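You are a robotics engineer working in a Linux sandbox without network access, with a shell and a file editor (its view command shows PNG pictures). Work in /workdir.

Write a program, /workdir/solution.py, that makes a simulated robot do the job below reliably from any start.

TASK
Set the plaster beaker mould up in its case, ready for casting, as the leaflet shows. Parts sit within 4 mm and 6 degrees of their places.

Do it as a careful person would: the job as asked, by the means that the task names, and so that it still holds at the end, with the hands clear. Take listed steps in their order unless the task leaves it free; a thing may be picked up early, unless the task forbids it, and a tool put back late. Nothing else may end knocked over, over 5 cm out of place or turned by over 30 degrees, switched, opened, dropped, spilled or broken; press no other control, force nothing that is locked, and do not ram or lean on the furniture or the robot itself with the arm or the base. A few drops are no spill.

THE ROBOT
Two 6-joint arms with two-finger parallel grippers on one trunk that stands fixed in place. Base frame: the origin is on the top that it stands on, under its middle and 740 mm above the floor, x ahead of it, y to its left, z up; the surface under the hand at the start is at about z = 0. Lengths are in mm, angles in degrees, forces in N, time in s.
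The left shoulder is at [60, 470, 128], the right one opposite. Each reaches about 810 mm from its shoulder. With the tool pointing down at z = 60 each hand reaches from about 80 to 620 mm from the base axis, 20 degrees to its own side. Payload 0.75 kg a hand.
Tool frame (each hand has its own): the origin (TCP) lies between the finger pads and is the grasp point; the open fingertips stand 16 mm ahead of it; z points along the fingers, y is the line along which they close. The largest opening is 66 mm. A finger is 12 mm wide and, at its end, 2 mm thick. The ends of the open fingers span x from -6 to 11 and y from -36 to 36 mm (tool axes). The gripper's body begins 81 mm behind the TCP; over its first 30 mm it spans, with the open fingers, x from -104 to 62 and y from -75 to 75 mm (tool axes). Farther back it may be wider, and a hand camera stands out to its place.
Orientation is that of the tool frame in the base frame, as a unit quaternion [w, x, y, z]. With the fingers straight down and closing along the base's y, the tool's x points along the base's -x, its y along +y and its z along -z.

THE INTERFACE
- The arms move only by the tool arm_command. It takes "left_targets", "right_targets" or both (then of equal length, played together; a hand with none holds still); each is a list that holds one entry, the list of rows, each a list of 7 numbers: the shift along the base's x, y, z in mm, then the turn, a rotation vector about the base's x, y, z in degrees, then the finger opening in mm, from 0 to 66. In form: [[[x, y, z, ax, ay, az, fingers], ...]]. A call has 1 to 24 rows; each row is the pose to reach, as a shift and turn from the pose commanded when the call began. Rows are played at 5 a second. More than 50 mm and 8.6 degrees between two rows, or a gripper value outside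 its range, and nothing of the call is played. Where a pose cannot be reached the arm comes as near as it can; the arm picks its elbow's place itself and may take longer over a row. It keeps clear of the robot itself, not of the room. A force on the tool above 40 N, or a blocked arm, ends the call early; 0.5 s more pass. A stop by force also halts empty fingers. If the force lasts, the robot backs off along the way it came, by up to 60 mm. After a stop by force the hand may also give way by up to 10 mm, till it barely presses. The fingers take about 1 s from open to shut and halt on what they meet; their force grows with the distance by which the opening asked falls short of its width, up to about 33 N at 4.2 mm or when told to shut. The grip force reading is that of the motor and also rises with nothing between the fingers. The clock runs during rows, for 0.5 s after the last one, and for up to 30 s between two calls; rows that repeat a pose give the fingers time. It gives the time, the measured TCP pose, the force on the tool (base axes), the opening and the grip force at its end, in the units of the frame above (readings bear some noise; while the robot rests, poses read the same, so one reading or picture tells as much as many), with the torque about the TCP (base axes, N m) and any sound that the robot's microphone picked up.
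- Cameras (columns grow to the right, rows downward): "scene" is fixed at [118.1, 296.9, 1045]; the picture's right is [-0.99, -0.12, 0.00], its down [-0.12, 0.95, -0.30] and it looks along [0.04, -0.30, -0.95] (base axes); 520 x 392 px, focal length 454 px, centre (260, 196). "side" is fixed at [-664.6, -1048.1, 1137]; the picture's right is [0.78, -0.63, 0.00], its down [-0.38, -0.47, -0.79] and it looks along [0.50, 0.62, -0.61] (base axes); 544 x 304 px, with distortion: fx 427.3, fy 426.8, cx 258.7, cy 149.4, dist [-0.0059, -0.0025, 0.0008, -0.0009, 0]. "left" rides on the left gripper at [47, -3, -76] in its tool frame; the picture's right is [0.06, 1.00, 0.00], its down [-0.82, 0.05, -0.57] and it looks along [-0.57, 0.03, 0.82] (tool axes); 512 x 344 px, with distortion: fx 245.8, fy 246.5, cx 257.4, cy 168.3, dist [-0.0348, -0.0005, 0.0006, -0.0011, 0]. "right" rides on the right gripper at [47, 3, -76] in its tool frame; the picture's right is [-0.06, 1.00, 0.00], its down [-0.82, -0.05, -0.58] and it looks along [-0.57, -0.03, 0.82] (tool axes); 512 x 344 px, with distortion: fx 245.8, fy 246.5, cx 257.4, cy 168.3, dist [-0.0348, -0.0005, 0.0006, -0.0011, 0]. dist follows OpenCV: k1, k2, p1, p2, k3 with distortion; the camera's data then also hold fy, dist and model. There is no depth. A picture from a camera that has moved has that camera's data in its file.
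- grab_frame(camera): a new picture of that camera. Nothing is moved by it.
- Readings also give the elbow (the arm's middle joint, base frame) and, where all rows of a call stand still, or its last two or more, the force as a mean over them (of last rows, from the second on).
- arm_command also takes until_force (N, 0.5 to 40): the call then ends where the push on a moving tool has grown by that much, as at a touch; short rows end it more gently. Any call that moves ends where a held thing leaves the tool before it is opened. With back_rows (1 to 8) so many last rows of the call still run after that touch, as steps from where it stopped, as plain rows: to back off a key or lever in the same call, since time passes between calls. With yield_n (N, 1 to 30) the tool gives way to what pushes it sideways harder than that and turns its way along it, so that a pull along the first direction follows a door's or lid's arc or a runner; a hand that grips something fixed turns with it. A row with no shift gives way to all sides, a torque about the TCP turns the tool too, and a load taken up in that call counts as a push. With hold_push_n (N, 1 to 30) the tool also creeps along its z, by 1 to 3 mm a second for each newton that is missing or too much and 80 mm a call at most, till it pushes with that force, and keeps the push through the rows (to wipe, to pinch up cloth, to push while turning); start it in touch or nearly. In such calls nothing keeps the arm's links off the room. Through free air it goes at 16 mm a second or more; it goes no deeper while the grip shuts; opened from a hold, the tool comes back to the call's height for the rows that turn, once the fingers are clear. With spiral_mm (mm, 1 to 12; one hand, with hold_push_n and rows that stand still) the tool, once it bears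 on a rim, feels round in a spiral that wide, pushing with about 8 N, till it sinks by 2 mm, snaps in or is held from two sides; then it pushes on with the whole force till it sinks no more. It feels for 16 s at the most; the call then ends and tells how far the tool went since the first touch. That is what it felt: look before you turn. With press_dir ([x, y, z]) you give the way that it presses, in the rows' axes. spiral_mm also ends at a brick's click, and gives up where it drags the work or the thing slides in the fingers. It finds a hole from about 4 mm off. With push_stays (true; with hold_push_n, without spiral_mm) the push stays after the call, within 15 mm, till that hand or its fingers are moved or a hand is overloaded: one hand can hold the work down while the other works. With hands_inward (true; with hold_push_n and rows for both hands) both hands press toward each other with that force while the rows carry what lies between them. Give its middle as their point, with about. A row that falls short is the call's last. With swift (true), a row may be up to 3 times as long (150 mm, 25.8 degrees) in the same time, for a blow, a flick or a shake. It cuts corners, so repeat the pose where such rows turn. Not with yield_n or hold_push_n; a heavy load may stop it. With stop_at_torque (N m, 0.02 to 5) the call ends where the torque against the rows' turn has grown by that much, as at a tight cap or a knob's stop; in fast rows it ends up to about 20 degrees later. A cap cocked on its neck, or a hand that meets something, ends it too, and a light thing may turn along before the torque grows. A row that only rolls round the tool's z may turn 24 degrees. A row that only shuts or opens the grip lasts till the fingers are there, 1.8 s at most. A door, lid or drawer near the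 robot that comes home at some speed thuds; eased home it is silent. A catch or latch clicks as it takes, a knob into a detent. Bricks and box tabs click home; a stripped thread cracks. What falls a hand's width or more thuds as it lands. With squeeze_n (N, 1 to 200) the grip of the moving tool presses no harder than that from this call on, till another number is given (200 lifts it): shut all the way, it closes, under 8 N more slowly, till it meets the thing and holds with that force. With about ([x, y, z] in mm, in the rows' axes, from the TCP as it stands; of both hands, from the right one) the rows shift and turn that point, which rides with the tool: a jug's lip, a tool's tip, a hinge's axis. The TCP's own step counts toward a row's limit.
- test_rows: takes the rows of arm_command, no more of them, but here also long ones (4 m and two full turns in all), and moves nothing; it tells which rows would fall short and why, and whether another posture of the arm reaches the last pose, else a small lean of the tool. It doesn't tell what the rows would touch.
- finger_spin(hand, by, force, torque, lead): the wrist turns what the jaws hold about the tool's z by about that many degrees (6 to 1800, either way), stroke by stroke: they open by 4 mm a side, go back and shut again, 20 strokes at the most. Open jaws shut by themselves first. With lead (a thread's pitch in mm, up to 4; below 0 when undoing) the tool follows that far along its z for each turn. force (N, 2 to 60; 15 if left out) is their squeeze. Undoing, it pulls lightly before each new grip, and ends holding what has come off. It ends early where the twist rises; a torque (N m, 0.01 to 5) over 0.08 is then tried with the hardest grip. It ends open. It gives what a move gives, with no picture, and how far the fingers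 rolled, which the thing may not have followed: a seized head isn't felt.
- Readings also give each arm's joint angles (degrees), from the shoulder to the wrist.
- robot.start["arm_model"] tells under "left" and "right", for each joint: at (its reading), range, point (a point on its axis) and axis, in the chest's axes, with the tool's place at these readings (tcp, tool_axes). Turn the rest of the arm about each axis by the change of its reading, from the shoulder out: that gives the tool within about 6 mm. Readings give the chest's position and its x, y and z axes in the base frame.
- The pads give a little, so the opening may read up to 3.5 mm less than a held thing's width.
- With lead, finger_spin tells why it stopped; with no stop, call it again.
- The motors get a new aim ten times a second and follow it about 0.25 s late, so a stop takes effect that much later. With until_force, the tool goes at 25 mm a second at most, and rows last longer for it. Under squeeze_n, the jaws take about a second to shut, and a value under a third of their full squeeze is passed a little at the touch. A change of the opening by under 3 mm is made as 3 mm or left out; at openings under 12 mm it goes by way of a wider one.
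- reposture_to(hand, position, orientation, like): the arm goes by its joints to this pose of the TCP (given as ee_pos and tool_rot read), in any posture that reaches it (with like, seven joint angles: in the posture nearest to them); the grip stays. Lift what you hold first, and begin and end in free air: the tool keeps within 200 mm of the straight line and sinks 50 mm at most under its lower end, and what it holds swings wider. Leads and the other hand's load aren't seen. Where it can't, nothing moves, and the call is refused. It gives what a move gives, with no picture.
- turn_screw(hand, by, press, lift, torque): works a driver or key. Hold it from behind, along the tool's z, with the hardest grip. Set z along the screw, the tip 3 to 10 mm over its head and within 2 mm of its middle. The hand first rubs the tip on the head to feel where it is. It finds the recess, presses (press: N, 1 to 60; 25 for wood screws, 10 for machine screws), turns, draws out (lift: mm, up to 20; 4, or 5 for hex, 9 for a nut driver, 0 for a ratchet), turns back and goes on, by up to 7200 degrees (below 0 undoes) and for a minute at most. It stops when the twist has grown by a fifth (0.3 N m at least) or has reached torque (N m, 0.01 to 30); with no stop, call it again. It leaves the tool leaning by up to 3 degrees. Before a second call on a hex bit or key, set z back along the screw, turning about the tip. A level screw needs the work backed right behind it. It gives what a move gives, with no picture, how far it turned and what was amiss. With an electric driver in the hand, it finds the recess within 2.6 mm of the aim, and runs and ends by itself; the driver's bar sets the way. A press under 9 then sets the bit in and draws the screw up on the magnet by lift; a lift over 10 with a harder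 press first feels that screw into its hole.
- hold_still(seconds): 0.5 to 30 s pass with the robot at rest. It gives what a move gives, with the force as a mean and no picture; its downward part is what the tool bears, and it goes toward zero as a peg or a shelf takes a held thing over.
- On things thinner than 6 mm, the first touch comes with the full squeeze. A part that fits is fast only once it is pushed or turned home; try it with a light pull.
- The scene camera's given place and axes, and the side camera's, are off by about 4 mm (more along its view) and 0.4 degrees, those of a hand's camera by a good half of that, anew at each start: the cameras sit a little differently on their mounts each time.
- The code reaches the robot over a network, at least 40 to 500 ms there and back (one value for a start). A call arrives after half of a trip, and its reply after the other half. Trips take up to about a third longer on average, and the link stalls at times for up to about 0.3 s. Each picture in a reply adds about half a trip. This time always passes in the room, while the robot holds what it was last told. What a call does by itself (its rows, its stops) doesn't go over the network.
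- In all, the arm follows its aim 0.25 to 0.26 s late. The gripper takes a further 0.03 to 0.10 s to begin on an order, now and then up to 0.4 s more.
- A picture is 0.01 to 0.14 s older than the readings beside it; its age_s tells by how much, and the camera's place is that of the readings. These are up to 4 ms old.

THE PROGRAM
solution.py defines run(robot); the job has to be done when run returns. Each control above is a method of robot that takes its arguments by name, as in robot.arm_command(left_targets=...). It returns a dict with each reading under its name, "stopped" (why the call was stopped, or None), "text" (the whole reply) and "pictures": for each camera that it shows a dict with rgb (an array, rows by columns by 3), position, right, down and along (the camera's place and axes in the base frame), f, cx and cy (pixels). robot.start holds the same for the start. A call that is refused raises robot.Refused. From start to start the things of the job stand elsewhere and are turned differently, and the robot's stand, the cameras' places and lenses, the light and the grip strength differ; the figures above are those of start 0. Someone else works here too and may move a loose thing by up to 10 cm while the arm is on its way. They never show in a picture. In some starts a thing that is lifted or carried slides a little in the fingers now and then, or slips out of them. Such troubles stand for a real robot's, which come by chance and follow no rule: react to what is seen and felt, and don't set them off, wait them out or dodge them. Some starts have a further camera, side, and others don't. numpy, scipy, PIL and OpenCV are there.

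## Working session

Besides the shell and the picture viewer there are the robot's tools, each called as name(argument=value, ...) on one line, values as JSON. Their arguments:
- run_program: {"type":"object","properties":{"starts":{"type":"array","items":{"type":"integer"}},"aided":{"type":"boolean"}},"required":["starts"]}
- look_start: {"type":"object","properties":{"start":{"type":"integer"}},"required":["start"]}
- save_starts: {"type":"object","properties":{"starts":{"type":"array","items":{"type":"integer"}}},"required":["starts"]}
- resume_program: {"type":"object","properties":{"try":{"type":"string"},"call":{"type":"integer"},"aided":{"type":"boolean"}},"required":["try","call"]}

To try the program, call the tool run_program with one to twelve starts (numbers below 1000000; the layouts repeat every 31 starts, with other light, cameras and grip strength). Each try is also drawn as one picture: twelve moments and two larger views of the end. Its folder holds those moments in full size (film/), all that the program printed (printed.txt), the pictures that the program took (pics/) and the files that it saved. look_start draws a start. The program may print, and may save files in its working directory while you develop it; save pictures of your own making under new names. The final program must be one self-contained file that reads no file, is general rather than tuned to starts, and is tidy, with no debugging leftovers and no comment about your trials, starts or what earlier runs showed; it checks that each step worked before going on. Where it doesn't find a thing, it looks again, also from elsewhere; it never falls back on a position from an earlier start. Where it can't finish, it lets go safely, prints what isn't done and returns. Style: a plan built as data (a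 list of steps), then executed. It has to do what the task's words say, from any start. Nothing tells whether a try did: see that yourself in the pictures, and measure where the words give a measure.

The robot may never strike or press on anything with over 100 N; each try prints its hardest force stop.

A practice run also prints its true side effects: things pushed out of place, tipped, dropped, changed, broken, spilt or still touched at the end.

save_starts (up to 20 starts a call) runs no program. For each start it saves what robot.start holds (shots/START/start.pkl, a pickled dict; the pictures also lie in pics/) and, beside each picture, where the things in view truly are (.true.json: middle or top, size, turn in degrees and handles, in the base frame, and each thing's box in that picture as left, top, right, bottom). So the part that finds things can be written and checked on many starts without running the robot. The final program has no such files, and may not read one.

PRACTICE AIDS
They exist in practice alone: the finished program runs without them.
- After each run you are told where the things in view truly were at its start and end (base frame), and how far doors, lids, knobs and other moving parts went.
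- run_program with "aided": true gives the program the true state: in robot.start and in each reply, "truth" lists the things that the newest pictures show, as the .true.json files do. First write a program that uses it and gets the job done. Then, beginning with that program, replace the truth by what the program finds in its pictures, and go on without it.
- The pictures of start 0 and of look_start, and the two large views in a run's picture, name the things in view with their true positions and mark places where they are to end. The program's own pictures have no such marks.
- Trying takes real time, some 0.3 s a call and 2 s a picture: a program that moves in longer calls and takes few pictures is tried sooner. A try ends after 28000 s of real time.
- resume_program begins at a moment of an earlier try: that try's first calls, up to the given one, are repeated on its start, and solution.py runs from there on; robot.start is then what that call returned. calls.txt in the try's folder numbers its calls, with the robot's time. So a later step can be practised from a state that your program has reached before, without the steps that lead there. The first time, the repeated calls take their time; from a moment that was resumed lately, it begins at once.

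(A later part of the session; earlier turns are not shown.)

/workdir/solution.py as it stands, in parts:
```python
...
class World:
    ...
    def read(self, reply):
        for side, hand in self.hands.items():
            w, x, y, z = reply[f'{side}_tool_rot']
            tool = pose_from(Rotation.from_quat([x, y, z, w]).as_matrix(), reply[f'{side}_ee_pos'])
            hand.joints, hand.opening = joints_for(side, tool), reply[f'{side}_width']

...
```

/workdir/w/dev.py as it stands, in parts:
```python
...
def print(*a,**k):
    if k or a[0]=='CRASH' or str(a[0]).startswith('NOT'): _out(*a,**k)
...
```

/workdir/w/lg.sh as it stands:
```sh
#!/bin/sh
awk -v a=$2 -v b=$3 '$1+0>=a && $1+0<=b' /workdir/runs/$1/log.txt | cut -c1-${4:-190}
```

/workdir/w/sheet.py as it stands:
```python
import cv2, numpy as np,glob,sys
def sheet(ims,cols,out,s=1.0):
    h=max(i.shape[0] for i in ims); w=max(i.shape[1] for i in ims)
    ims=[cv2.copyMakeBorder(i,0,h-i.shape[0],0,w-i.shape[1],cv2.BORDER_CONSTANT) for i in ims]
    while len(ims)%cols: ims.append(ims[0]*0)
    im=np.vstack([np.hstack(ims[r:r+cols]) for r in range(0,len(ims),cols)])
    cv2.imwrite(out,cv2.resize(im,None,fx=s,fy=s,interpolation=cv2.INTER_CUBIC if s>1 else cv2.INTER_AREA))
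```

run_program(starts=[72,73,74,75,76,77,78,79,80,81,82,83])

```text
start 72: the program ran to its end; ended at 1055 s after 404 calls; force stops 0; side effects: none; picture: runs/032_start72/film.png
truly, at the start (base frame, mm): foot piece middle [450.0, -175.0, 13.0], turned -156.0 degrees; side piece middle [302.0, 151.0, 46.0], turned 11.0 degrees; side piece middle [118.0, 81.0, 46.0], turned -26.0 degrees; side piece middle [401.0, 324.0, 46.0], turned 53.0 degrees; side piece middle [490.0, 210.0, 46.0], turned 12.0 degrees; collar half middle [132.0, -94.0, 12.0], turned 59.0 degrees; collar half middle [122.0, -240.0, 12.0], turned 90.0 degrees; mould band middle [390.0, -349.0, 16.0], turned 149.0 degrees; filling cup middle [501.0, 4.0, 25.0], turned -121.0 degrees; mould case middle [339.0, -20.0, 31.0], turned -90.0 degrees; leaflet middle [672.0, -27.0, 133.0], turned -90.0 degrees
truly, at the end (base frame, mm): foot piece middle [338.0, -21.0, 33.0], turned 114.0 degrees; side piece middle [337.0, -56.0, 74.0], turned 0.0 degrees; side piece middle [303.0, -21.0, 74.0], turned -90.0 degrees; side piece middle [374.0, -22.0, 74.0], turned 90.0 degrees; side piece middle [339.0, 14.0, 74.0], turned 180.0 degrees; collar half middle [363.0, -21.0, 125.0], turned 89.0 degrees; collar half middle [314.0, -21.0, 125.0], turned -90.0 degrees; mould band middle [338.0, -20.0, 110.0], turned 90.0 degrees; filling cup middle [340.0, -21.0, 148.0], turned -122.0 degrees
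Setback: the collar half is not where it was
Done: the foot piece into the recess
Done: the near side piece into the case
Done: the right side piece into the case
Done: the far side piece into the case
Done: the left side piece into the case
Done: the near collar half onto the keys
Done: the far collar half onto the keys
Done: the band onto the shoulders
Done: the filling cup into the collar

start 73: the program ran to its end; ended at 932 s after 403 calls; force stops 0; side effects: none; picture: runs/032_start73/film.png
truly, at the start (base frame, mm): foot piece middle [177.0, 115.0, 13.0], turned 33.0 degrees; side piece middle [264.0, 451.0, 46.0], turned 124.0 degrees; side piece middle [355.0, 412.0, 46.0], turned -93.0 degrees; side piece middle [85.0, 293.0, 46.0], turned -132.0 degrees; side piece middle [310.0, 246.0, 46.0], turned 16.0 degrees; collar half middle [118.0, -147.0, 12.0], turned -92.0 degrees; collar half middle [148.0, -255.0, 12.0], turned -178.0 degrees; mould band middle [369.0, -111.0, 16.0], turned -41.0 degrees; filling cup middle [465.0, 281.0, 25.0], turned 35.0 degrees
truly, at the end (base frame, mm): foot piece middle [322.0, 105.0, 33.0], turned -54.0 degrees; side piece middle [287.0, 101.0, 74.0], turned -85.0 degrees; side piece middle [325.0, 69.0, 74.0], turned 5.0 degrees; side piece middle [319.0, 140.0, 74.0], turned -175.0 degrees; side piece middle [359.0, 107.0, 74.0], turned 95.0 degrees; collar half middle [298.0, 103.0, 125.0], turned -85.0 degrees; collar half middle [346.0, 107.0, 125.0], turned 95.0 degrees; mould band middle [323.0, 105.0, 110.0], turned -85.0 degrees; filling cup middle [322.0, 105.0, 148.0], turned -51.0 degrees
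Done: the foot piece into the recess
Done: the near side piece into the case
Done: the right side piece into the case
Done: the far side piece into the case
Done: the left side piece into the case
Done: the near collar half onto the keys
Done: the far collar half onto the keys
Done: the band onto the shoulders
Done: the filling cup into the collar

start 74: the program ran to its end; ended at 1140 s after 477 calls; force stops 0; side effects: none; picture: runs/032_start74/film.png
truly, at the start (base frame, mm): foot piece middle [194.0, 183.0, 13.0], turned -30.0 degrees; side piece middle [370.0, 185.0, 46.0], turned -176.0 degrees; side piece middle [375.0, 87.0, 46.0], turned 90.0 degrees; side piece middle [500.0, 8.0, 46.0], turned 85.0 degrees; side piece middle [524.0, 200.0, 46.0], turned -125.0 degrees; collar half middle [151.0, -178.0, 12.0], turned 140.0 degrees; collar half middle [27.0, -208.0, 12.0], turned 154.0 degrees; mould band middle [382.0, -334.0, 16.0], turned -70.0 degrees; filling cup middle [488.0, -162.0, 25.0], turned 155.0 degrees; mould case middle [333.0, -66.0, 31.0], turned -96.0 degrees; leaflet middle [673.0, -59.0, 133.0], turned -96.0 degrees
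truly, at the end (base frame, mm): foot piece middle [333.0, -66.0, 33.0], turned 83.0 degrees; side piece middle [369.0, -70.0, 74.0], turned 84.0 degrees; side piece middle [329.0, -101.0, 74.0], turned -6.0 degrees; side piece middle [337.0, -31.0, 74.0], turned 173.0 degrees; side piece middle [298.0, -63.0, 74.0], turned -96.0 degrees; collar half middle [357.0, -69.0, 125.0], turned 84.0 degrees; collar half middle [310.0, -64.0, 125.0], turned -96.0 degrees; mould band middle [334.0, -65.0, 110.0], turned -96.0 degrees; filling cup middle [335.0, -66.0, 148.0], turned 88.0 degrees
Done: the foot piece into the recess
Done: the near side piece into the case
Done: the right side piece into the case
Done: the far side piece into the case
Done: the left side piece into the case
Done: the near collar half onto the keys
Done: the far collar half onto the keys
Done: the band onto the shoulders
Done: the filling cup into the collar

start 75: the program ran to its end; ended at 1202 s after 459 calls; force stops 0; side effects: none; picture: runs/032_start75/film.png
truly, at the start (base frame, mm): foot piece middle [479.0, -27.0, 13.0], turned -52.0 degrees; side piece middle [229.0, 157.0, 46.0], turned 75.0 degrees; side piece middle [133.0, -61.0, 46.0], turned -132.0 degrees; side piece middle [465.0, -143.0, 46.0], turned 139.0 degrees; side piece middle [504.0, 80.0, 46.0], turned -86.0 degrees; collar half middle [44.0, -203.0, 12.0], turned -46.0 degrees; collar half middle [224.0, -478.0, 12.0], turned 166.0 degrees; mould band middle [326.0, -353.0, 16.0], turned 169.0 degrees; filling cup middle [465.0, -388.0, 25.0], turned -171.0 degrees; mould case middle [304.0, -136.0, 31.0], turned -93.0 degrees
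truly, at the end (base frame, mm): foot piece middle [304.0, -136.0, 33.0], turned -141.0 degrees; side piece middle [340.0, -138.0, 74.0], turned 87.0 degrees; side piece middle [302.0, -171.0, 74.0], turned -3.0 degrees; side piece middle [269.0, -134.0, 74.0], turned -93.0 degrees; side piece middle [307.0, -100.0, 74.0], turned 177.0 degrees; collar half middle [281.0, -134.0, 125.0], turned -93.0 degrees; collar half middle [328.0, -136.0, 125.0], turned 87.0 degrees; mould band middle [305.0, -135.0, 110.0], turned -93.0 degrees; filling cup middle [305.0, -135.0, 148.0], turned 97.0 degrees
Setback: the foot piece is not where it was
Done: the foot piece into the recess
Done: the near side piece into the case
Done: the right side piece into the case
Done: the far side piece into the case
Done: the left side piece into the case
Done: the near collar half onto the keys
Done: the far collar half onto the keys
Done: the band onto the shoulders
Done: the filling cup into the collar

start 76: the program ran to its end; ended at 815 s after 357 calls; force stops 0; side effects: none; picture: runs/032_start76/film.png
truly, at the start (base frame, mm): foot piece middle [325.0, 188.0, 13.0], turned -31.0 degrees; side piece middle [205.0, 151.0, 46.0], turned 104.0 degrees; side piece middle [273.0, 371.0, 46.0], turned 93.0 degrees; side piece middle [443.0, 285.0, 46.0], turned -180.0 degrees; side piece middle [452.0, -12.0, 46.0], turned -126.0 degrees; collar half middle [210.0, -169.0, 12.0], turned -94.0 degrees; collar half middle [20.0, -286.0, 12.0], turned 24.0 degrees; mould band middle [328.0, -236.0, 16.0], turned 68.0 degrees; filling cup middle [468.0, 149.0, 25.0], turned -144.0 degrees; mould case middle [275.0, -16.0, 31.0], turned -92.0 degrees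; leaflet middle [616.0, -65.0, 133.0], turned -91.0 degrees
truly, at the end (base frame, mm): foot piece middle [274.0, -17.0, 33.0], turned -124.0 degrees; side piece middle [276.0, 18.0, 74.0], turned 178.0 degrees; side piece middle [311.0, -19.0, 74.0], turned 88.0 degrees; side piece middle [239.0, -16.0, 74.0], turned -92.0 degrees; side piece middle [273.0, -52.0, 74.0], turned -2.0 degrees; collar half middle [251.0, -16.0, 125.0], turned -91.0 degrees; collar half middle [299.0, -18.0, 125.0], turned 88.0 degrees; mould band middle [275.0, -16.0, 110.0], turned 88.0 degrees; filling cup middle [275.0, -16.0, 148.0], turned 154.0 degrees
Done: the foot piece into the recess
Done: the near side piece into the case
Done: the right side piece into the case
Done: the far side piece into the case
Done: the left side piece into the case
Done: the near collar half onto the keys
Done: the far collar half onto the keys
Done: the band onto the shoulders
Done: the filling cup into the collar

start 77: the program ran to its end; ended at 998 s after 413 calls; force stops 0; side effects: none; picture: runs/032_start77/film.png
truly, at the start (base frame, mm): foot piece middle [129.0, 124.0, 13.0], turned -42.0 degrees; side piece middle [280.0, 178.0, 46.0], turned 36.0 degrees; side piece middle [380.0, 329.0, 46.0], turned -158.0 degrees; side piece middle [359.0, 84.0, 46.0], turned -7.0 degrees; side piece middle [481.0, 228.0, 46.0], turned 75.0 degrees; collar half middle [223.0, -208.0, 12.0], turned -101.0 degrees; collar half middle [299.0, -392.0, 12.0], turned -160.0 degrees; mould band middle [453.0, -402.0, 16.0], turned 64.0 degrees; filling cup middle [473.0, -117.0, 25.0], turned -12.0 degrees; mould case middle [316.0, -42.0, 31.0], turned -93.0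 degrees; leaflet middle [648.0, -44.0, 133.0], turned -97.0 degrees
truly, at the end (base frame, mm): foot piece middle [315.0, -41.0, 33.0], turned -15.0 degrees; side piece middle [314.0, -77.0, 74.0], turned -3.0 degrees; side piece middle [280.0, -40.0, 74.0], turned -93.0 degrees; side piece middle [317.0, -7.0, 74.0], turned 177.0 degrees; side piece middle [352.0, -44.0, 74.0], turned 87.0 degrees; collar half middle [340.0, -43.0, 125.0], turned 87.0 degrees; collar half middle [291.0, -41.0, 125.0], turned -92.0 degrees; mould band middle [316.0, -42.0, 110.0], turned 87.0 degrees; filling cup middle [315.0, -41.0, 148.0], turned -106.0 degrees
Done: the foot piece into the recess
Done: the near side piece into the case
Done: the right side piece into the case
Done: the far side piece into the case
Done: the left side piece into the case
Done: the near collar half onto the keys
Done: the far collar half onto the keys
Done: the band onto the shoulders
Done: the filling cup into the collar

start 78: the program ran to its end; ended at 892 s after 392 calls; force stops 0; side effects: none; picture: runs/032_start78/film.png
truly, at the start (base frame, mm): foot piece middle [392.0, 193.0, 13.0], turned 135.0 degrees; side piece middle [141.0, 80.0, 46.0], turned -18.0 degrees; side piece middle [249.0, 336.0, 46.0], turned -104.0 degrees; side piece middle [402.0, -225.0, 46.0], turned -86.0 degrees; side piece middle [291.0, 243.0, 46.0], turned 80.0 degrees; collar half middle [125.0, -212.0, 12.0], turned -19.0 degrees; collar half middle [99.0, -308.0, 12.0], turned 25.0 degrees; mould band middle [265.0, -378.0, 16.0], turned 70.0 degrees; filling cup middle [424.0, 66.0, 25.0], turned 26.0 degrees; mould case middle [257.0, -86.0, 31.0], turned -98.0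 degrees; leaflet middle [577.0, -141.0, 133.0], turned -99.0 degrees
truly, at the end (base frame, mm): foot piece middle [257.0, -85.0, 33.0], turned -144.0 degrees; side piece middle [251.0, -120.0, 74.0], turned -8.0 degrees; side piece middle [262.0, -51.0, 74.0], turned 172.0 degrees; side piece middle [221.0, -80.0, 74.0], turned -98.0 degrees; side piece middle [292.0, -90.0, 74.0], turned 82.0 degrees; collar half middle [233.0, -82.0, 125.0], turned -98.0 degrees; collar half middle [281.0, -89.0, 125.0], turned 82.0 degrees; mould band middle [257.0, -84.0, 110.0], turned 82.0 degrees; filling cup middle [258.0, -86.0, 148.0], turned -35.0 degrees
Done: the foot piece into the recess
Done: the near side piece into the case
Done: the right side piece into the case
Done: the far side piece into the case
Done: the left side piece into the case
Done: the near collar half onto the keys
Done: the far collar half onto the keys
Done: the band onto the shoulders
Done: the filling cup into the collar

start 79: the program ran to its end; ended at 839 s after 354 calls; force stops 0; side effects: none; picture: runs/032_start79/film.png
truly, at the start (base frame, mm): foot piece middle [139.0, 277.0, 13.0], turned -87.0 degrees; side piece middle [399.0, 343.0, 46.0], turned 173.0 degrees; side piece middle [266.0, 185.0, 46.0], turned -17.0 degrees; side piece middle [131.0, 176.0, 46.0], turned -89.0 degrees; side piece middle [373.0, 212.0, 46.0], turned 94.0 degrees; collar half middle [340.0, -166.0, 12.0], turned -83.0 degrees; collar half middle [235.0, -273.0, 12.0], turned -73.0 degrees; mould band middle [505.0, -271.0, 16.0], turned -30.0 degrees; filling cup middle [466.0, 12.0, 25.0], turned -99.0 degrees; mould case middle [291.0, 35.0, 31.0], turned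 -85.0 degrees; leaflet middle [626.0, 68.0, 133.0], turned -86.0 degrees
truly, at the end (base frame, mm): foot piece middle [291.0, 35.0, 33.0], turned -170.0 degrees; side piece middle [293.0, 0.0, 74.0], turned 4.0 degrees; side piece middle [326.0, 37.0, 74.0], turned 94.0 degrees; side piece middle [255.0, 32.0, 74.0], turned -85.0 degrees; side piece middle [289.0, 70.0, 74.0], turned -175.0 degrees; collar half middle [315.0, 37.0, 125.0], turned 94.0 degrees; collar half middle [266.0, 33.0, 125.0], turned -86.0 degrees; mould band middle [291.0, 36.0, 110.0], turned -85.0 degrees; filling cup middle [290.0, 34.0, 148.0], turned 175.0 degrees
Done: the foot piece into the recess
Done: the near side piece into the case
Done: the right side piece into the case
Done: the far side piece into the case
Done: the left side piece into the case
Done: the near collar half onto the keys
Done: the far collar half onto the keys
Done: the band onto the shoulders
Done: the filling cup into the collar

start 80: the program ran to its end; ended at 1048 s after 418 calls; force stops 0; side effects: none; picture: runs/032_start80/film.png
truly, at the start (base frame, mm): foot piece middle [377.0, 206.0, 13.0], turned -134.0 degrees; side piece middle [308.0, 316.0, 46.0], turned -102.0 degrees; side piece middle [438.0, 332.0, 46.0], turned -16.0 degrees; side piece middle [337.0, 118.0, 46.0], turned -173.0 degrees; side piece middle [100.0, 140.0, 46.0], turned 104.0 degrees; collar half middle [386.0, -246.0, 12.0], turned -65.0 degrees; collar half middle [205.0, -336.0, 12.0], turned -25.0 degrees; mould band middle [538.0, -267.0, 16.0], turned 12.0 degrees; filling cup middle [482.0, 100.0, 25.0], turned 74.0 degrees; mould case middle [342.0, -16.0, 31.0], turned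 -85.0 degrees; leaflet middle [647.0, 53.0, 133.0], turned -86.0 degrees
truly, at the end (base frame, mm): foot piece middle [342.0, -17.0, 33.0], turned -160.0 degrees; side piece middle [377.0, -14.0, 74.0], turned 95.0 degrees; side piece middle [306.0, -20.0, 74.0], turned -85.0 degrees; side piece middle [340.0, 19.0, 74.0], turned -175.0 degrees; side piece middle [345.0, -52.0, 74.0], turned 5.0 degrees; collar half middle [318.0, -18.0, 125.0], turned -84.0 degrees; collar half middle [366.0, -14.0, 125.0], turned 95.0 degrees; mould band middle [342.0, -16.0, 110.0], turned 95.0 degrees; filling cup middle [342.0, -17.0, 148.0], turned 139.0 degrees
Done: the foot piece into the recess
Done: the near side piece into the case
Done: the right side piece into the case
Done: the far side piece into the case
Done: the left side piece into the case
Done: the near collar half onto the keys
Done: the far collar half onto the keys
Done: the band onto the shoulders
Done: the filling cup into the collar

start 81: the program ran to its end; ended at 1036 s after 430 calls; force stops 0; side effects: none; picture: runs/032_start81/film.png
truly, at the start (base frame, mm): foot piece middle [359.0, 264.0, 13.0], turned -132.0 degrees; side piece middle [234.0, 93.0, 46.0], turned 87.0 degrees; side piece middle [222.0, 335.0, 46.0], turned -83.0 degrees; side piece middle [88.0, 111.0, 46.0], turned 44.0 degrees; side piece middle [313.0, 126.0, 46.0], turned 69.0 degrees; collar half middle [327.0, -260.0, 12.0], turned 53.0 degrees; collar half middle [299.0, -385.0, 12.0], turned 132.0 degrees; mould band middle [475.0, -416.0, 16.0], turned -108.0 degrees; filling cup middle [470.0, -139.0, 25.0], turned 127.0 degrees; mould case middle [308.0, -63.0, 31.0],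 turned -82.0 degrees; leaflet middle [622.0, -42.0, 133.0], turned -81.0 degrees
truly, at the end (base frame, mm): foot piece middle [308.0, -64.0, 33.0], turned 116.0 degrees; side piece middle [312.0, -98.0, 74.0], turned 8.0 degrees; side piece middle [344.0, -59.0, 74.0], turned 98.0 degrees; side piece middle [273.0, -68.0, 74.0], turned -82.0 degrees; side piece middle [304.0, -29.0, 74.0], turned -172.0 degrees; collar half middle [285.0, -67.0, 125.0], turned -82.0 degrees; collar half middle [332.0, -61.0, 125.0], turned 98.0 degrees; mould band middle [308.0, -63.0, 110.0], turned -82.0 degrees; filling cup middle [309.0, -63.0, 148.0], turned 45.0 degrees
Setback: the left arm cannot reach that far
Done: the foot piece into the recess
Done: the near side piece into the case
Done: the right side piece into the case
Done: the far side piece into the case
Done: the left side piece into the case
Done: the near collar half onto the keys
Done: the far collar half onto the keys
Done: the band onto the shoulders
Done: the filling cup into the collar

start 82: the program ran to its end; ended at 1029 s after 442 calls; force stops 0; side effects: none; picture: runs/032_start82/film.png
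truly, at the start (base frame, mm): foot piece middle [119.0, 165.0, 13.0], turned 102.0 degrees; side piece middle [309.0, 383.0, 46.0], turned 55.0 degrees; side piece middle [270.0, 151.0, 46.0], turned 174.0 degrees; side piece middle [395.0, 229.0, 46.0], turned -52.0 degrees; side piece middle [159.0, 349.0, 46.0], turned 69.0 degrees; collar half middle [163.0, -213.0, 12.0], turned 59.0 degrees; collar half middle [240.0, -338.0, 12.0], turned -38.0 degrees; mould band middle [410.0, -278.0, 16.0], turned -139.0 degrees; filling cup middle [406.0, 112.0, 25.0], turned -75.0 degrees; mould case middle [312.0, -27.0, 31.0], turned -92.0 degrees; leaflet middle [651.0, -15.0, 133.0], turned -92.0 degrees
truly, at the end (base frame, mm): foot piece middle [312.0, -27.0, 33.0], turned -171.0 degrees; side piece middle [276.0, -26.0, 74.0], turned -92.0 degrees; side piece middle [348.0, -29.0, 74.0], turned 88.0 degrees; side piece middle [310.0, -63.0, 74.0], turned -2.0 degrees; side piece middle [313.0, 8.0, 74.0], turned 178.0 degrees; collar half middle [336.0, -28.0, 125.0], turned 88.0 degrees; collar half middle [288.0, -26.0, 125.0], turned -92.0 degrees; mould band middle [312.0, -27.0, 110.0], turned -92.0 degrees; filling cup middle [312.0, -28.0, 148.0], turned -13.0 degrees
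Setback: stopped in row 6 (left hand): the held thing left the tool; the commanded pose is now the measured one
Done: the foot piece into the recess
Done: the near side piece into the case
Done: the right side piece into the case
Done: the far side piece into the case
Done: the left side piece into the case
Done: the near collar half onto the keys
Done: the far collar half onto the keys
Done: the band onto the shoulders
Done: the filling cup into the collar

start 83: the program ran to its end; ended at 1075 s after 456 calls; force stops 0; side effects: none; picture: runs/032_start83/film.png
truly, at the start (base frame, mm): foot piece middle [318.0, 123.0, 13.0], turned 176.0 degrees; side piece middle [234.0, 204.0, 46.0], turned 115.0 degrees; side piece middle [78.0, 174.0, 46.0], turned -68.0 degrees; side piece middle [139.0, -17.0, 46.0], turned -76.0 degrees; side piece middle [423.0, 156.0, 46.0], turned 160.0 degrees; collar half middle [318.0, -523.0, 12.0], turned 140.0 degrees; collar half middle [190.0, -191.0, 12.0], turned 63.0 degrees; mould band middle [385.0, -300.0, 16.0], turned -26.0 degrees; filling cup middle [485.0, -61.0, 25.0], turned -110.0 degrees; mould case middle [337.0, -95.0, 31.0], turned -86.0 degrees; leaflet middle [666.0, -132.0, 133.0], turned -87.0 degrees
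truly, at the end (base frame, mm): foot piece middle [336.0, -95.0, 33.0], turned 0.0 degrees; side piece middle [372.0, -93.0, 74.0], turned 94.0 degrees; side piece middle [338.0, -130.0, 74.0], turned 4.0 degrees; side piece middle [301.0, -98.0, 74.0], turned -86.0 degrees; side piece middle [335.0, -59.0, 74.0], turned -177.0 degrees; collar half middle [313.0, -96.0, 125.0], turned -87.0 degrees; collar half middle [360.0, -93.0, 125.0], turned 94.0 degrees; mould band middle [337.0, -94.0, 110.0], turned -86.0 degrees; filling cup middle [336.0, -95.0, 148.0], turned 163.0 degrees
Done: the foot piece into the recess
Done: the near side piece into the case
Done: the right side piece into the case
Done: the far side piece into the case
Done: the left side piece into the case
Done: the near collar half onto the keys
Done: the far collar half onto the keys
Done: the band onto the shoulders
Done: the filling cup into the collar
```

View /workdir/runs/032_start82/film.png

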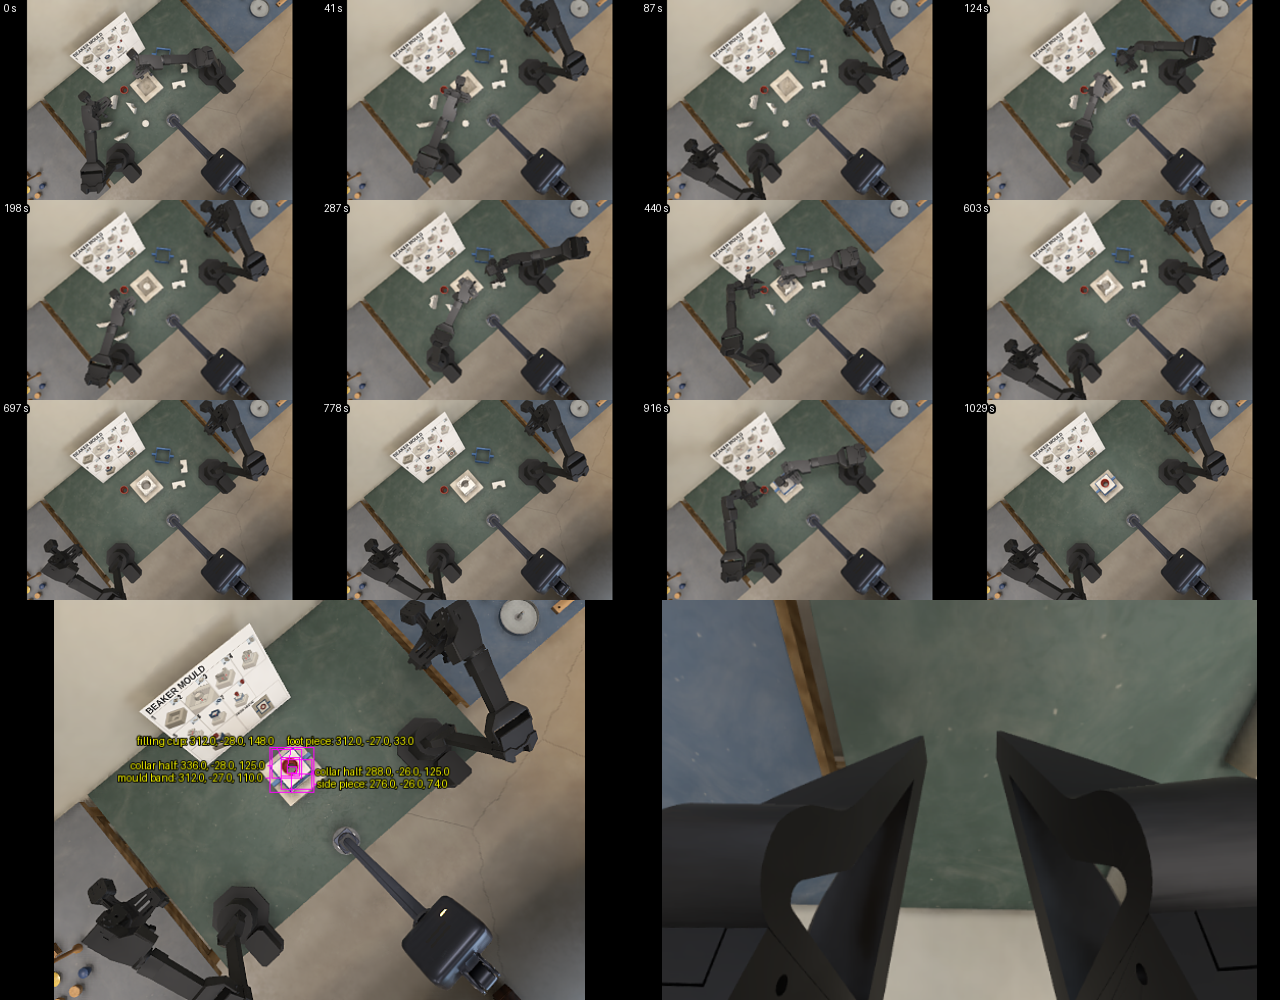

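```bash
cd /workdir; ls runs/032_start82 runs/032_start82/film; grep -n -i "left the tool\|thud" runs/032_start8[12]/calls.txt | cut -c1-260; head -5 runs/032_start82/calls.txt | cut -c1-200; grep -c . runs/032_start81/calls.txt; grep -il thud runs/032_start*/calls.txt
```

```text
runs/032_start82:
calls.txt
film
film.png
pics
printed.txt
solution.py

runs/032_start82/film:
00_0s.png
01_41s.png
02_87s.png
03_124s.png
04_198s.png
05_287s.png
06_440s.png
07_603s.png
08_697s.png
09_778s.png
10_916s.png
11_1029s.png
1 1.4 s reposture_to
2 6.2 s arm_command
3 7.1 s reposture_to
4 12.5 s arm_command
5 14.1 s arm_command
430
```

```bash
cd /workdir && cat > w/unused.py <<'E'
import ast,re,sys,collections
src=open('solution.py').read(); tree=ast.parse(src)
loads=collections.Counter(); stores={}
for n in ast.walk(tree):
    if isinstance(n,ast.Name):
        if isinstance(n.ctx,ast.Load): loads[n.id]+=1
        else: stores.setdefault(n.id,n.lineno)
    elif isinstance(n,ast.Attribute):
        if isinstance(n.ctx,ast.Load): loads[n.attr]+=1
        else: stores.setdefault(n.attr,n.lineno)
    elif isinstance(n,(ast.FunctionDef,ast.ClassDef)): stores.setdefault(n.name,n.lineno)
    elif isinstance(n,ast.alias): stores.setdefault(n.asname or n.name,0)
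    elif isinstance(n,ast.keyword) and n.arg: pass
print('never loaded:',[(k,v) for k,v in stores.items() if not loads[k]])
for f in ast.walk(tree):
    if isinstance(f,ast.FunctionDef):
        ld={n.id for n in ast.walk(f) if isinstance(n,ast.Name) and isinstance(n.ctx,ast.Load)}
        st={n.id for n in ast.walk(f) if isinstance(n,ast.Name) and isinstance(n.ctx,ast.Store)}|{a.arg for a in f.args.args}
        un=st-ld-{'_','self','cls'}
        if un: print(f.name,f.lineno,un)
print([ (i+1,l) for i,l in enumerate(src.split('\n')) if re.search(r'truth|open\(|pickle|debug|trial|TODO|imwrite',l)])
E
python w/unused.py; ls runs/031_start64/pics | head -8; grep -m1 -n "truly" -r runs/031_start64/printed.txt | cut -c1-300; cat w/ovs.py | head -40; cat w/dev.py | head -120
```

```text
never loaded: [('_', 1172)]
[]
000_left.json
000_left.png
000_right.json
000_right.png
000_scene.json
000_scene.png
000_side.json
000_side.png
import sys; exec(open('/workdir/w/sheet.py').read())
d=glob.glob('/workdir/runs/'+sys.argv[1]+'*')[0]; ims=[cv2.imread(f'{d}/ov{int(n):03d}.jpg') for n in sys.argv[2:]]
c=1 if len(ims)==1 else 2 if len(ims)<=4 else 3
sheet(ims,c,'/workdir/w/a.png',{1:1,2:.75,3:.52}[c])

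# ================= development hooks (not part of the final program)
import pickle, time, traceback
np.set_printoptions(precision=1, suppress=True, linewidth=220, sign=' ', floatmode='fixed')
_K={'side piece':SIDE,'collar half':COLLAR,'foot piece':FOOT,'filling cup':CUP,'mould band':BAND,'mould case':CASE,'leaflet':LEAFLET}
_D=dict(n=0,truth=None,time=0,calls=0,rec=[],job=None)
_GIVEUP=2; _KEEP=False
_log=open('log.txt','w')
def _L(*a): print('%3d %4.0f'%(_D['calls'],_D['time']),*a,file=_log,flush=True)
class _Robot:
    def __init__(s,r): s.r=r; s.start=r.start; s.Refused=r.Refused
    def __getattr__(s,n):
        def f(**kw):
            try: r=getattr(s.r,n)(**kw)
            except Exception as e: _L('REFUSED',n,str(e)[:300]); raise
            _D['calls']+=1; _D['time']=r.get('time',_D['time']); _D['rec'].append((n,kw,r)); _D['load']=_D['job'] and [a.load and a.load.kind.name for a in _D['job'].arms]; r['load']=_D['load']
            if n=='grab_frame': _D['truth']=r.get('truth'); _D['rgb']=r['pictures'][kw['camera']]['rgb']
            else:
                _D['last']=r
                if r.get('stopped') or 'reach' in r['text'] or 'sound' in r['text'].lower() or 'heard' in r['text'].lower(): _L('REPLY',n,r.get('stopped'),[l for l in r['text'].split('\n') if not l.startswith(('left','right','chest','time','stopped'))])
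            return r
        return f
def _truthlist():
    t=_D['truth']
    if not t: return []
    if isinstance(t,dict): t=t.get('things',[x for v in t.values() if isinstance(v,list) for x in v])
    return [x for x in t if x.get('name') in _K]
def _mid(k): return (k.shape.low+k.shape.high)/2
def _err(W,th):
    """estimate minus truth, relative to the case when seen, in the thing's frame"""
    T=_truthlist(); c=[t for t in T if _K[t['name']] is th.kind]
    if not c: return None
    cs=[t for t in T if t['name']=='mould case']
    if cs: _D['case']=cs[0]
    fix=np.eye(4); cs=_D.get('case')
    if cs and W.case.pose is not None:
        y=yaw_of(W.case.place); fix=standing(*cs['centre'][:2],y+(cs['yaw']-y+45)%90-45)@inverse(W.case.place)
    P=fix@th.place; m=carry(P,_mid(th.kind)); t=min(c,key=lambda t:np.linalg.norm(m-t['centre'])); p=th.kind.period or 1e-3; _D['t']=t
    return np.r_[(m-t['centre'])@P[:3,:3],(yaw_of(P)-t['yaw']+p/2)%p-p/2]
def _overlay(W,view,name,s=2):
    cam=W.cameras[name]; im=cv2.resize(np.ascontiguousarray(np.clip(view.rgb[:,:,::-1],0,255)).astype(np.uint8),None,fx=s,fy=s,interpolation=cv2.INTER_CUBIC)
    none=np.zeros(len(W.covariance))
    for th,e in W._sight(view,cam,W.known,none).items():
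        px,_=e.project(W.before(cam,th,none)[0])
        for p,o in zip(px,e.outer): cv2.circle(im,tuple(int(round(v*16)) for v in (p+.5)*s-.5),14,(0,0,255) if o else (255,0,255),-1,cv2.LINE_AA,4)
    return im
_track=World.track
def _t(W,view,name,doubted=None):
    t0=time.process_time(); pre=None if doubted is None else doubted.place
    m=_track(W,view,name,doubted); _D['n']+=1; dt=time.process_time()-t0
    s=' '.join('%s%d:%d/%.0f/%.0f%s'%(t.kind.name[:2],W.things.index(t),x.samples,x.sharp*100,x.filled*100,'' if x.good else '!' if x.bad else '?') for t,x in m.items() if x.seen and (t is doubted or t is W.case or not x.good))
    if doubted is not None:
        mid=shift(*_mid(doubted.kind)); s+=' | chg %s'%to_twist(inverse(pre@mid)@doubted.place@mid); e=_err(W,doubted)
        if e is not None: s+=' err %s'%e+(' tilt %s'%_D['t']['tilt'] if _D['t']['tilt'] else '')
    _L('  pic%d %s %.1fs'%(_D['n'],name,dt),s)
    im=_overlay(W,view,name); cv2.putText(im,'%d %s'%(_D['n'],name),(8,26),0,.9,(0,255,255),2); cv2.imwrite('ov%03d.jpg'%_D['n'],im,[1,88])
    return m
World.track=_t
def _wrap(cls,name,after=None,before=None):
    f=getattr(cls,name)
    def g(s,*a,**k):
        if before: before(s,*a,**k)
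        t0=time.process_time(); r=f(s,*a,**k); _D['dt']=time.process_time()-t0
        if after: after(s,r,*a,**k)
        return r
    setattr(cls,name,g)
_wrap(World,'find_missing',lambda W,r,*a:_L('  find %.1fs missing'%_D['dt'],[t.kind.name for t in W.missing],'leaflet',None if W.leaflet.pose is None else np.r_[W.leaflet.middle[:2],yaw_of(W.leaflet.pose)],[(t['centre'][:2],t['yaw']) for t in _truthlist() if t['name']=='leaflet']))
_wrap(Job,'attempt',before=lambda J,st:_L('STEP',st.what))
_wrap(Job,'calibrate',lambda J,r:[_L('  errors',a.side,a.hand.errors[:12]) for a in J.arms])
_wrap(Planner,'transfer',lambda P,t,*a:_L(' transfer %.1fs'%_D['dt'],t.arm.side,t.part.kind.name,P.world.things.index(t.part),'at',t.part.middle,'tilt %.0f'%(180-lean_of(t.grip)),'to','case' if t.bed else t.seat[:2,3]))
def _slid(A,r,tools,*a,**k):
    l=_D['last']; _L('  slide miss',A.miss(tools[-1],FINGER_TIP[:3,3]),'F',np.array(l[A.side+'_force']),'w %.1f'%A.hand.opening)
_wrap(Arm,'slide',_slid)
_wrap(Arm,'trim',lambda A,r,tool,p,n:_L('  trim  miss',A.miss(tool,p)))
_wrap(Arm,'set_fingers',lambda A,r,o,**k:_L('  fingers',o,'->',A.hand.opening,_D['last'][A.side+'_finger_force']))
def _rel(J,r,t):
    if t.bed: _L(' RELEASED off',to_twist(inverse(t.seat@shift(*_mid(t.part.kind)))@t.part.pose@shift(*_mid(t.part.kind))),'lean %.1f'%lean_of(t.part.pose))
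_wrap(Job,'release',_rel)
_wrap(Job,'sink',lambda J,r,t,v,b:_L('  SINK' if r else '  STALL',t.part.kind.name,v,t.offsets.mean(0)))
_wrap(Job,'lower',lambda J,r,t,st,v,b:_L('  lower to',st[-1],b,'at',t.offsets.mean(0),'max %.1f'%t.offsets[:,2].max(),'rot',to_twist(inverse(t.goal())@t.part.place)[3:],'F',np.array(_D['last'][t.arm.side+'_force'])))
_wrap(Job,'start',before=lambda J:_D.update(job=J))
_wrap(Job,'watch',lambda J,r,t:_L('  watcher %.1fs'%_D['dt'],J.watcher and J.watcher.hand.place[:3,3]))
def _snap(J):
    W=J.world
    pickle.dump(dict(cov=W.covariance,err={k:h.errors for k,h in W.hands.items()},cams={k:c.pose for k,c in W.cameras.items()},mounts=W.mounts,things=[(t.parent is W.case,t.pose) for t in W.things],learnt=[a.learnt for a in J.arms],seated={PLAN.index(k):W.things.index(v) for k,v in J.seated.items()},start=J.robot.start if 'pictures' in J.robot.start and len(J.robot.start['pictures'])>2 else _D['start0'],cal=J.calibrated),open('snap%03d.pkl'%_D['calls'],'wb'))
    if _D.get('lost',0)>=_GIVEUP: raise RuntimeError('lost part')
_wrap(Job,'survey',before=_snap)
_init=Setback.__init__
def _sb(s,*a): Exception.__init__(s,*a); _D['lost']=_D.get('lost',0)+('not found' in a[0]); _L('SETBACK',*a)
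Setback.__init__=_sb
_out=print
def print(*a,**k):
    if k or a[0]=='CRASH' or str(a[0]).startswith('NOT'): _out(*a,**k)
def _load(robot,f):
    S=pickle.load(open(f,'rb')); now=robot.start; robot.start=S['start']; J=_Job(robot); W=J.world; _D.update(job=J,start0=S['start'],last=now)
    W.covariance=S['cov']; W.mounts=S['mounts']
    for k,h in W.hands.items(): h.errors=S['err'][k]
    for k,c in W.cameras.items(): c.pose=S['cams'][k]
    for t,(inc,p,*rest) in zip(W.things,S['things']): t.parent,t.pose=(W.case if inc else None),p; t.last_seen=None if p is not None else (200,0)
    W.read(robot.hold_still(seconds=0.5))
    for a,l in zip(J.arms,S['learnt']): a.learnt=l; a.anchor()
    J.seated={PLAN[k]:W.things[v] for k,v in S['seated'].items()}; J.started=True; J.calibrated=S['cal']
    return J
_Job=Job; _RESUME=None
_run=run
def run(robot):
    global Job
    if _RESUME: Job=lambda r:_load(r,_RESUME)
    try: _run(_Robot(robot))
    except Exception as e: _L('CRASH',traceback.format_exc()[-600:] if 'lost part' not in str(e) else e); print('CRASH',traceback.format_exc()[-300:] if 'lost part' not in str(e) else e)
    _L('END'); [r.pop('pictures',None) for _,_,r in _D['rec'] if not _KEEP]; print('calls',_D['calls']); pickle.dump((robot.start,_D['rec']),open('rec.pkl','wb'))
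def _tr(J,arm,part,tag):
    J.snap(arm.side); t=[t for t in _truthlist() if t['name']==part.kind.name]
    t=t and min(t,key=lambda t:np.linalg.norm(part.middle-t['centre']))
    _L('NOTE',tag,'w %.1f'%arm.hand.opening,'tip',(arm.hand.place@FINGER_TIP)[:3,3],t and {k:t[k] for k in('centre','yaw','tilt')})
_wrap(_Job,'scoop_up',before=lambda J,p,s:_L('NOTE scoop',s.arm.side,p.rest.tipped,s.steepness,s.tilt,s.yaw,p.middle))
_wrap(Planner,'shove',lambda P,s,p:_L('NOTE shove %.0fs'%_D['dt'],p.middle,'%.0f'%yaw_of(p.place),s and (s.arm.side,carry(s.move,p.middle),'%.0f'%yaw_of(s.move@p.place))))
_wrap(Planner,'_turning',lambda P,t,p:t and _L('NOTE turning %.0fs'%_D['dt'],t.arm.side,t.width,p.rest.tipped,p.middle,'slants %.0f %.0f'%(180-lean_of(p.place@t.grip),180-lean_of(t.seat@t.grip)),t.seat[:3,3]))
_wrap(_Job,'look_closely',lambda J,r,p:_L('NOTE lies',p.rest.tipped,p.middle,'%.0f'%yaw_of(p.place)))
```

```bash
cd /workdir && python w/ovs.py 031_start64 2 23
```

```text
(no output)
```

View /workdir/w/a.png

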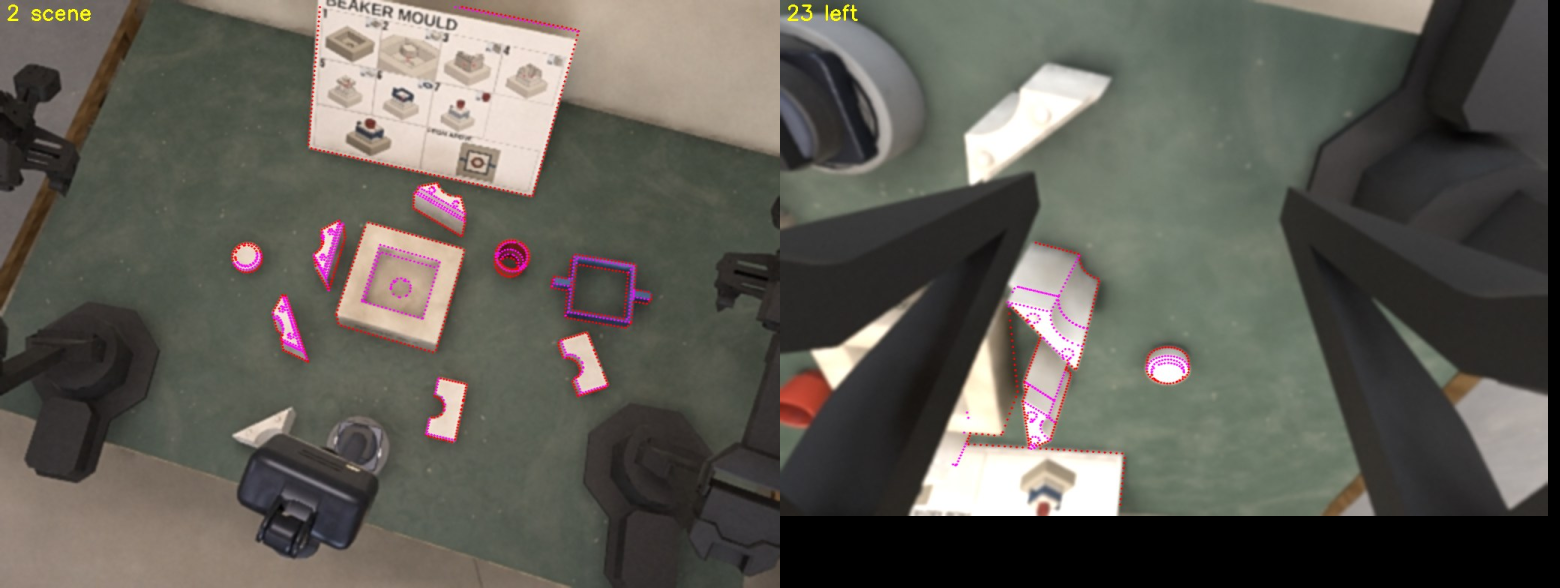

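```bash
cd /workdir && python w/ovs.py 031_start64 3 5 7 9 11 13 15 17 19 21 23; w/lg.sh 031_start70 0 30 | cut -c1-150 | head -20; grep -l "missing \['" runs/0[23]*/log.txt | while read f; do echo $f $(awk '/transfer/{exit} /find/{n++} END{print n}' $f); done | awk '$2>1'
```

```text
  0    0 STEP the foot piece into the recess
  7   15   pic1 scene 0.0s 
  7   15   find 4.2s missing [] leaflet [603.8 116.4 -84.8] []
  7   15   pic2 scene 0.4s ca1:227/82/100
 10   30   pic3 left 0.3s ca1:247/88/91
 12   35   pic4 left 0.1s ca1:286/83/97
 15   43   pic5 left 0.1s ca1:254/78/97 si6:49/48/20?
 17   48   pic6 left 0.1s ca1:268/89/87
 23   70   pic7 right 0.3s ca1:269/79/95
 26   78   pic8 right 0.2s ca1:241/30/30! fo4:95/21/9! si5:208/29/13! si6:192/16/31! si8:171/29/5!
 26   78   find 8.4s missing ['side piece', 'side piece', 'side piece'] leaflet [603.8 116.4 -84.8] [([621.0, 111.0], -85.0)]
 26   78   pic9 right 0.1s ca1:241/31/30?
 29   93   pic10 right 0.2s ca1:220/81/96 fo4:104/26/36!
 29   93   find 4.5s missing ['side piece', 'side piece'] leaflet [603.8 116.4 -84.8] [([621.0, 111.0], -85.0)]
 29   93   pic11 right 0.1s ca1:217/82/97
runs/020_start22/log.txt 4
runs/023_start21/log.txt 5
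runs/023_start42/log.txt 5
runs/030_start54/log.txt 2
runs/031_start64/log.txt 12
runs/031_start70/log.txt 6
```

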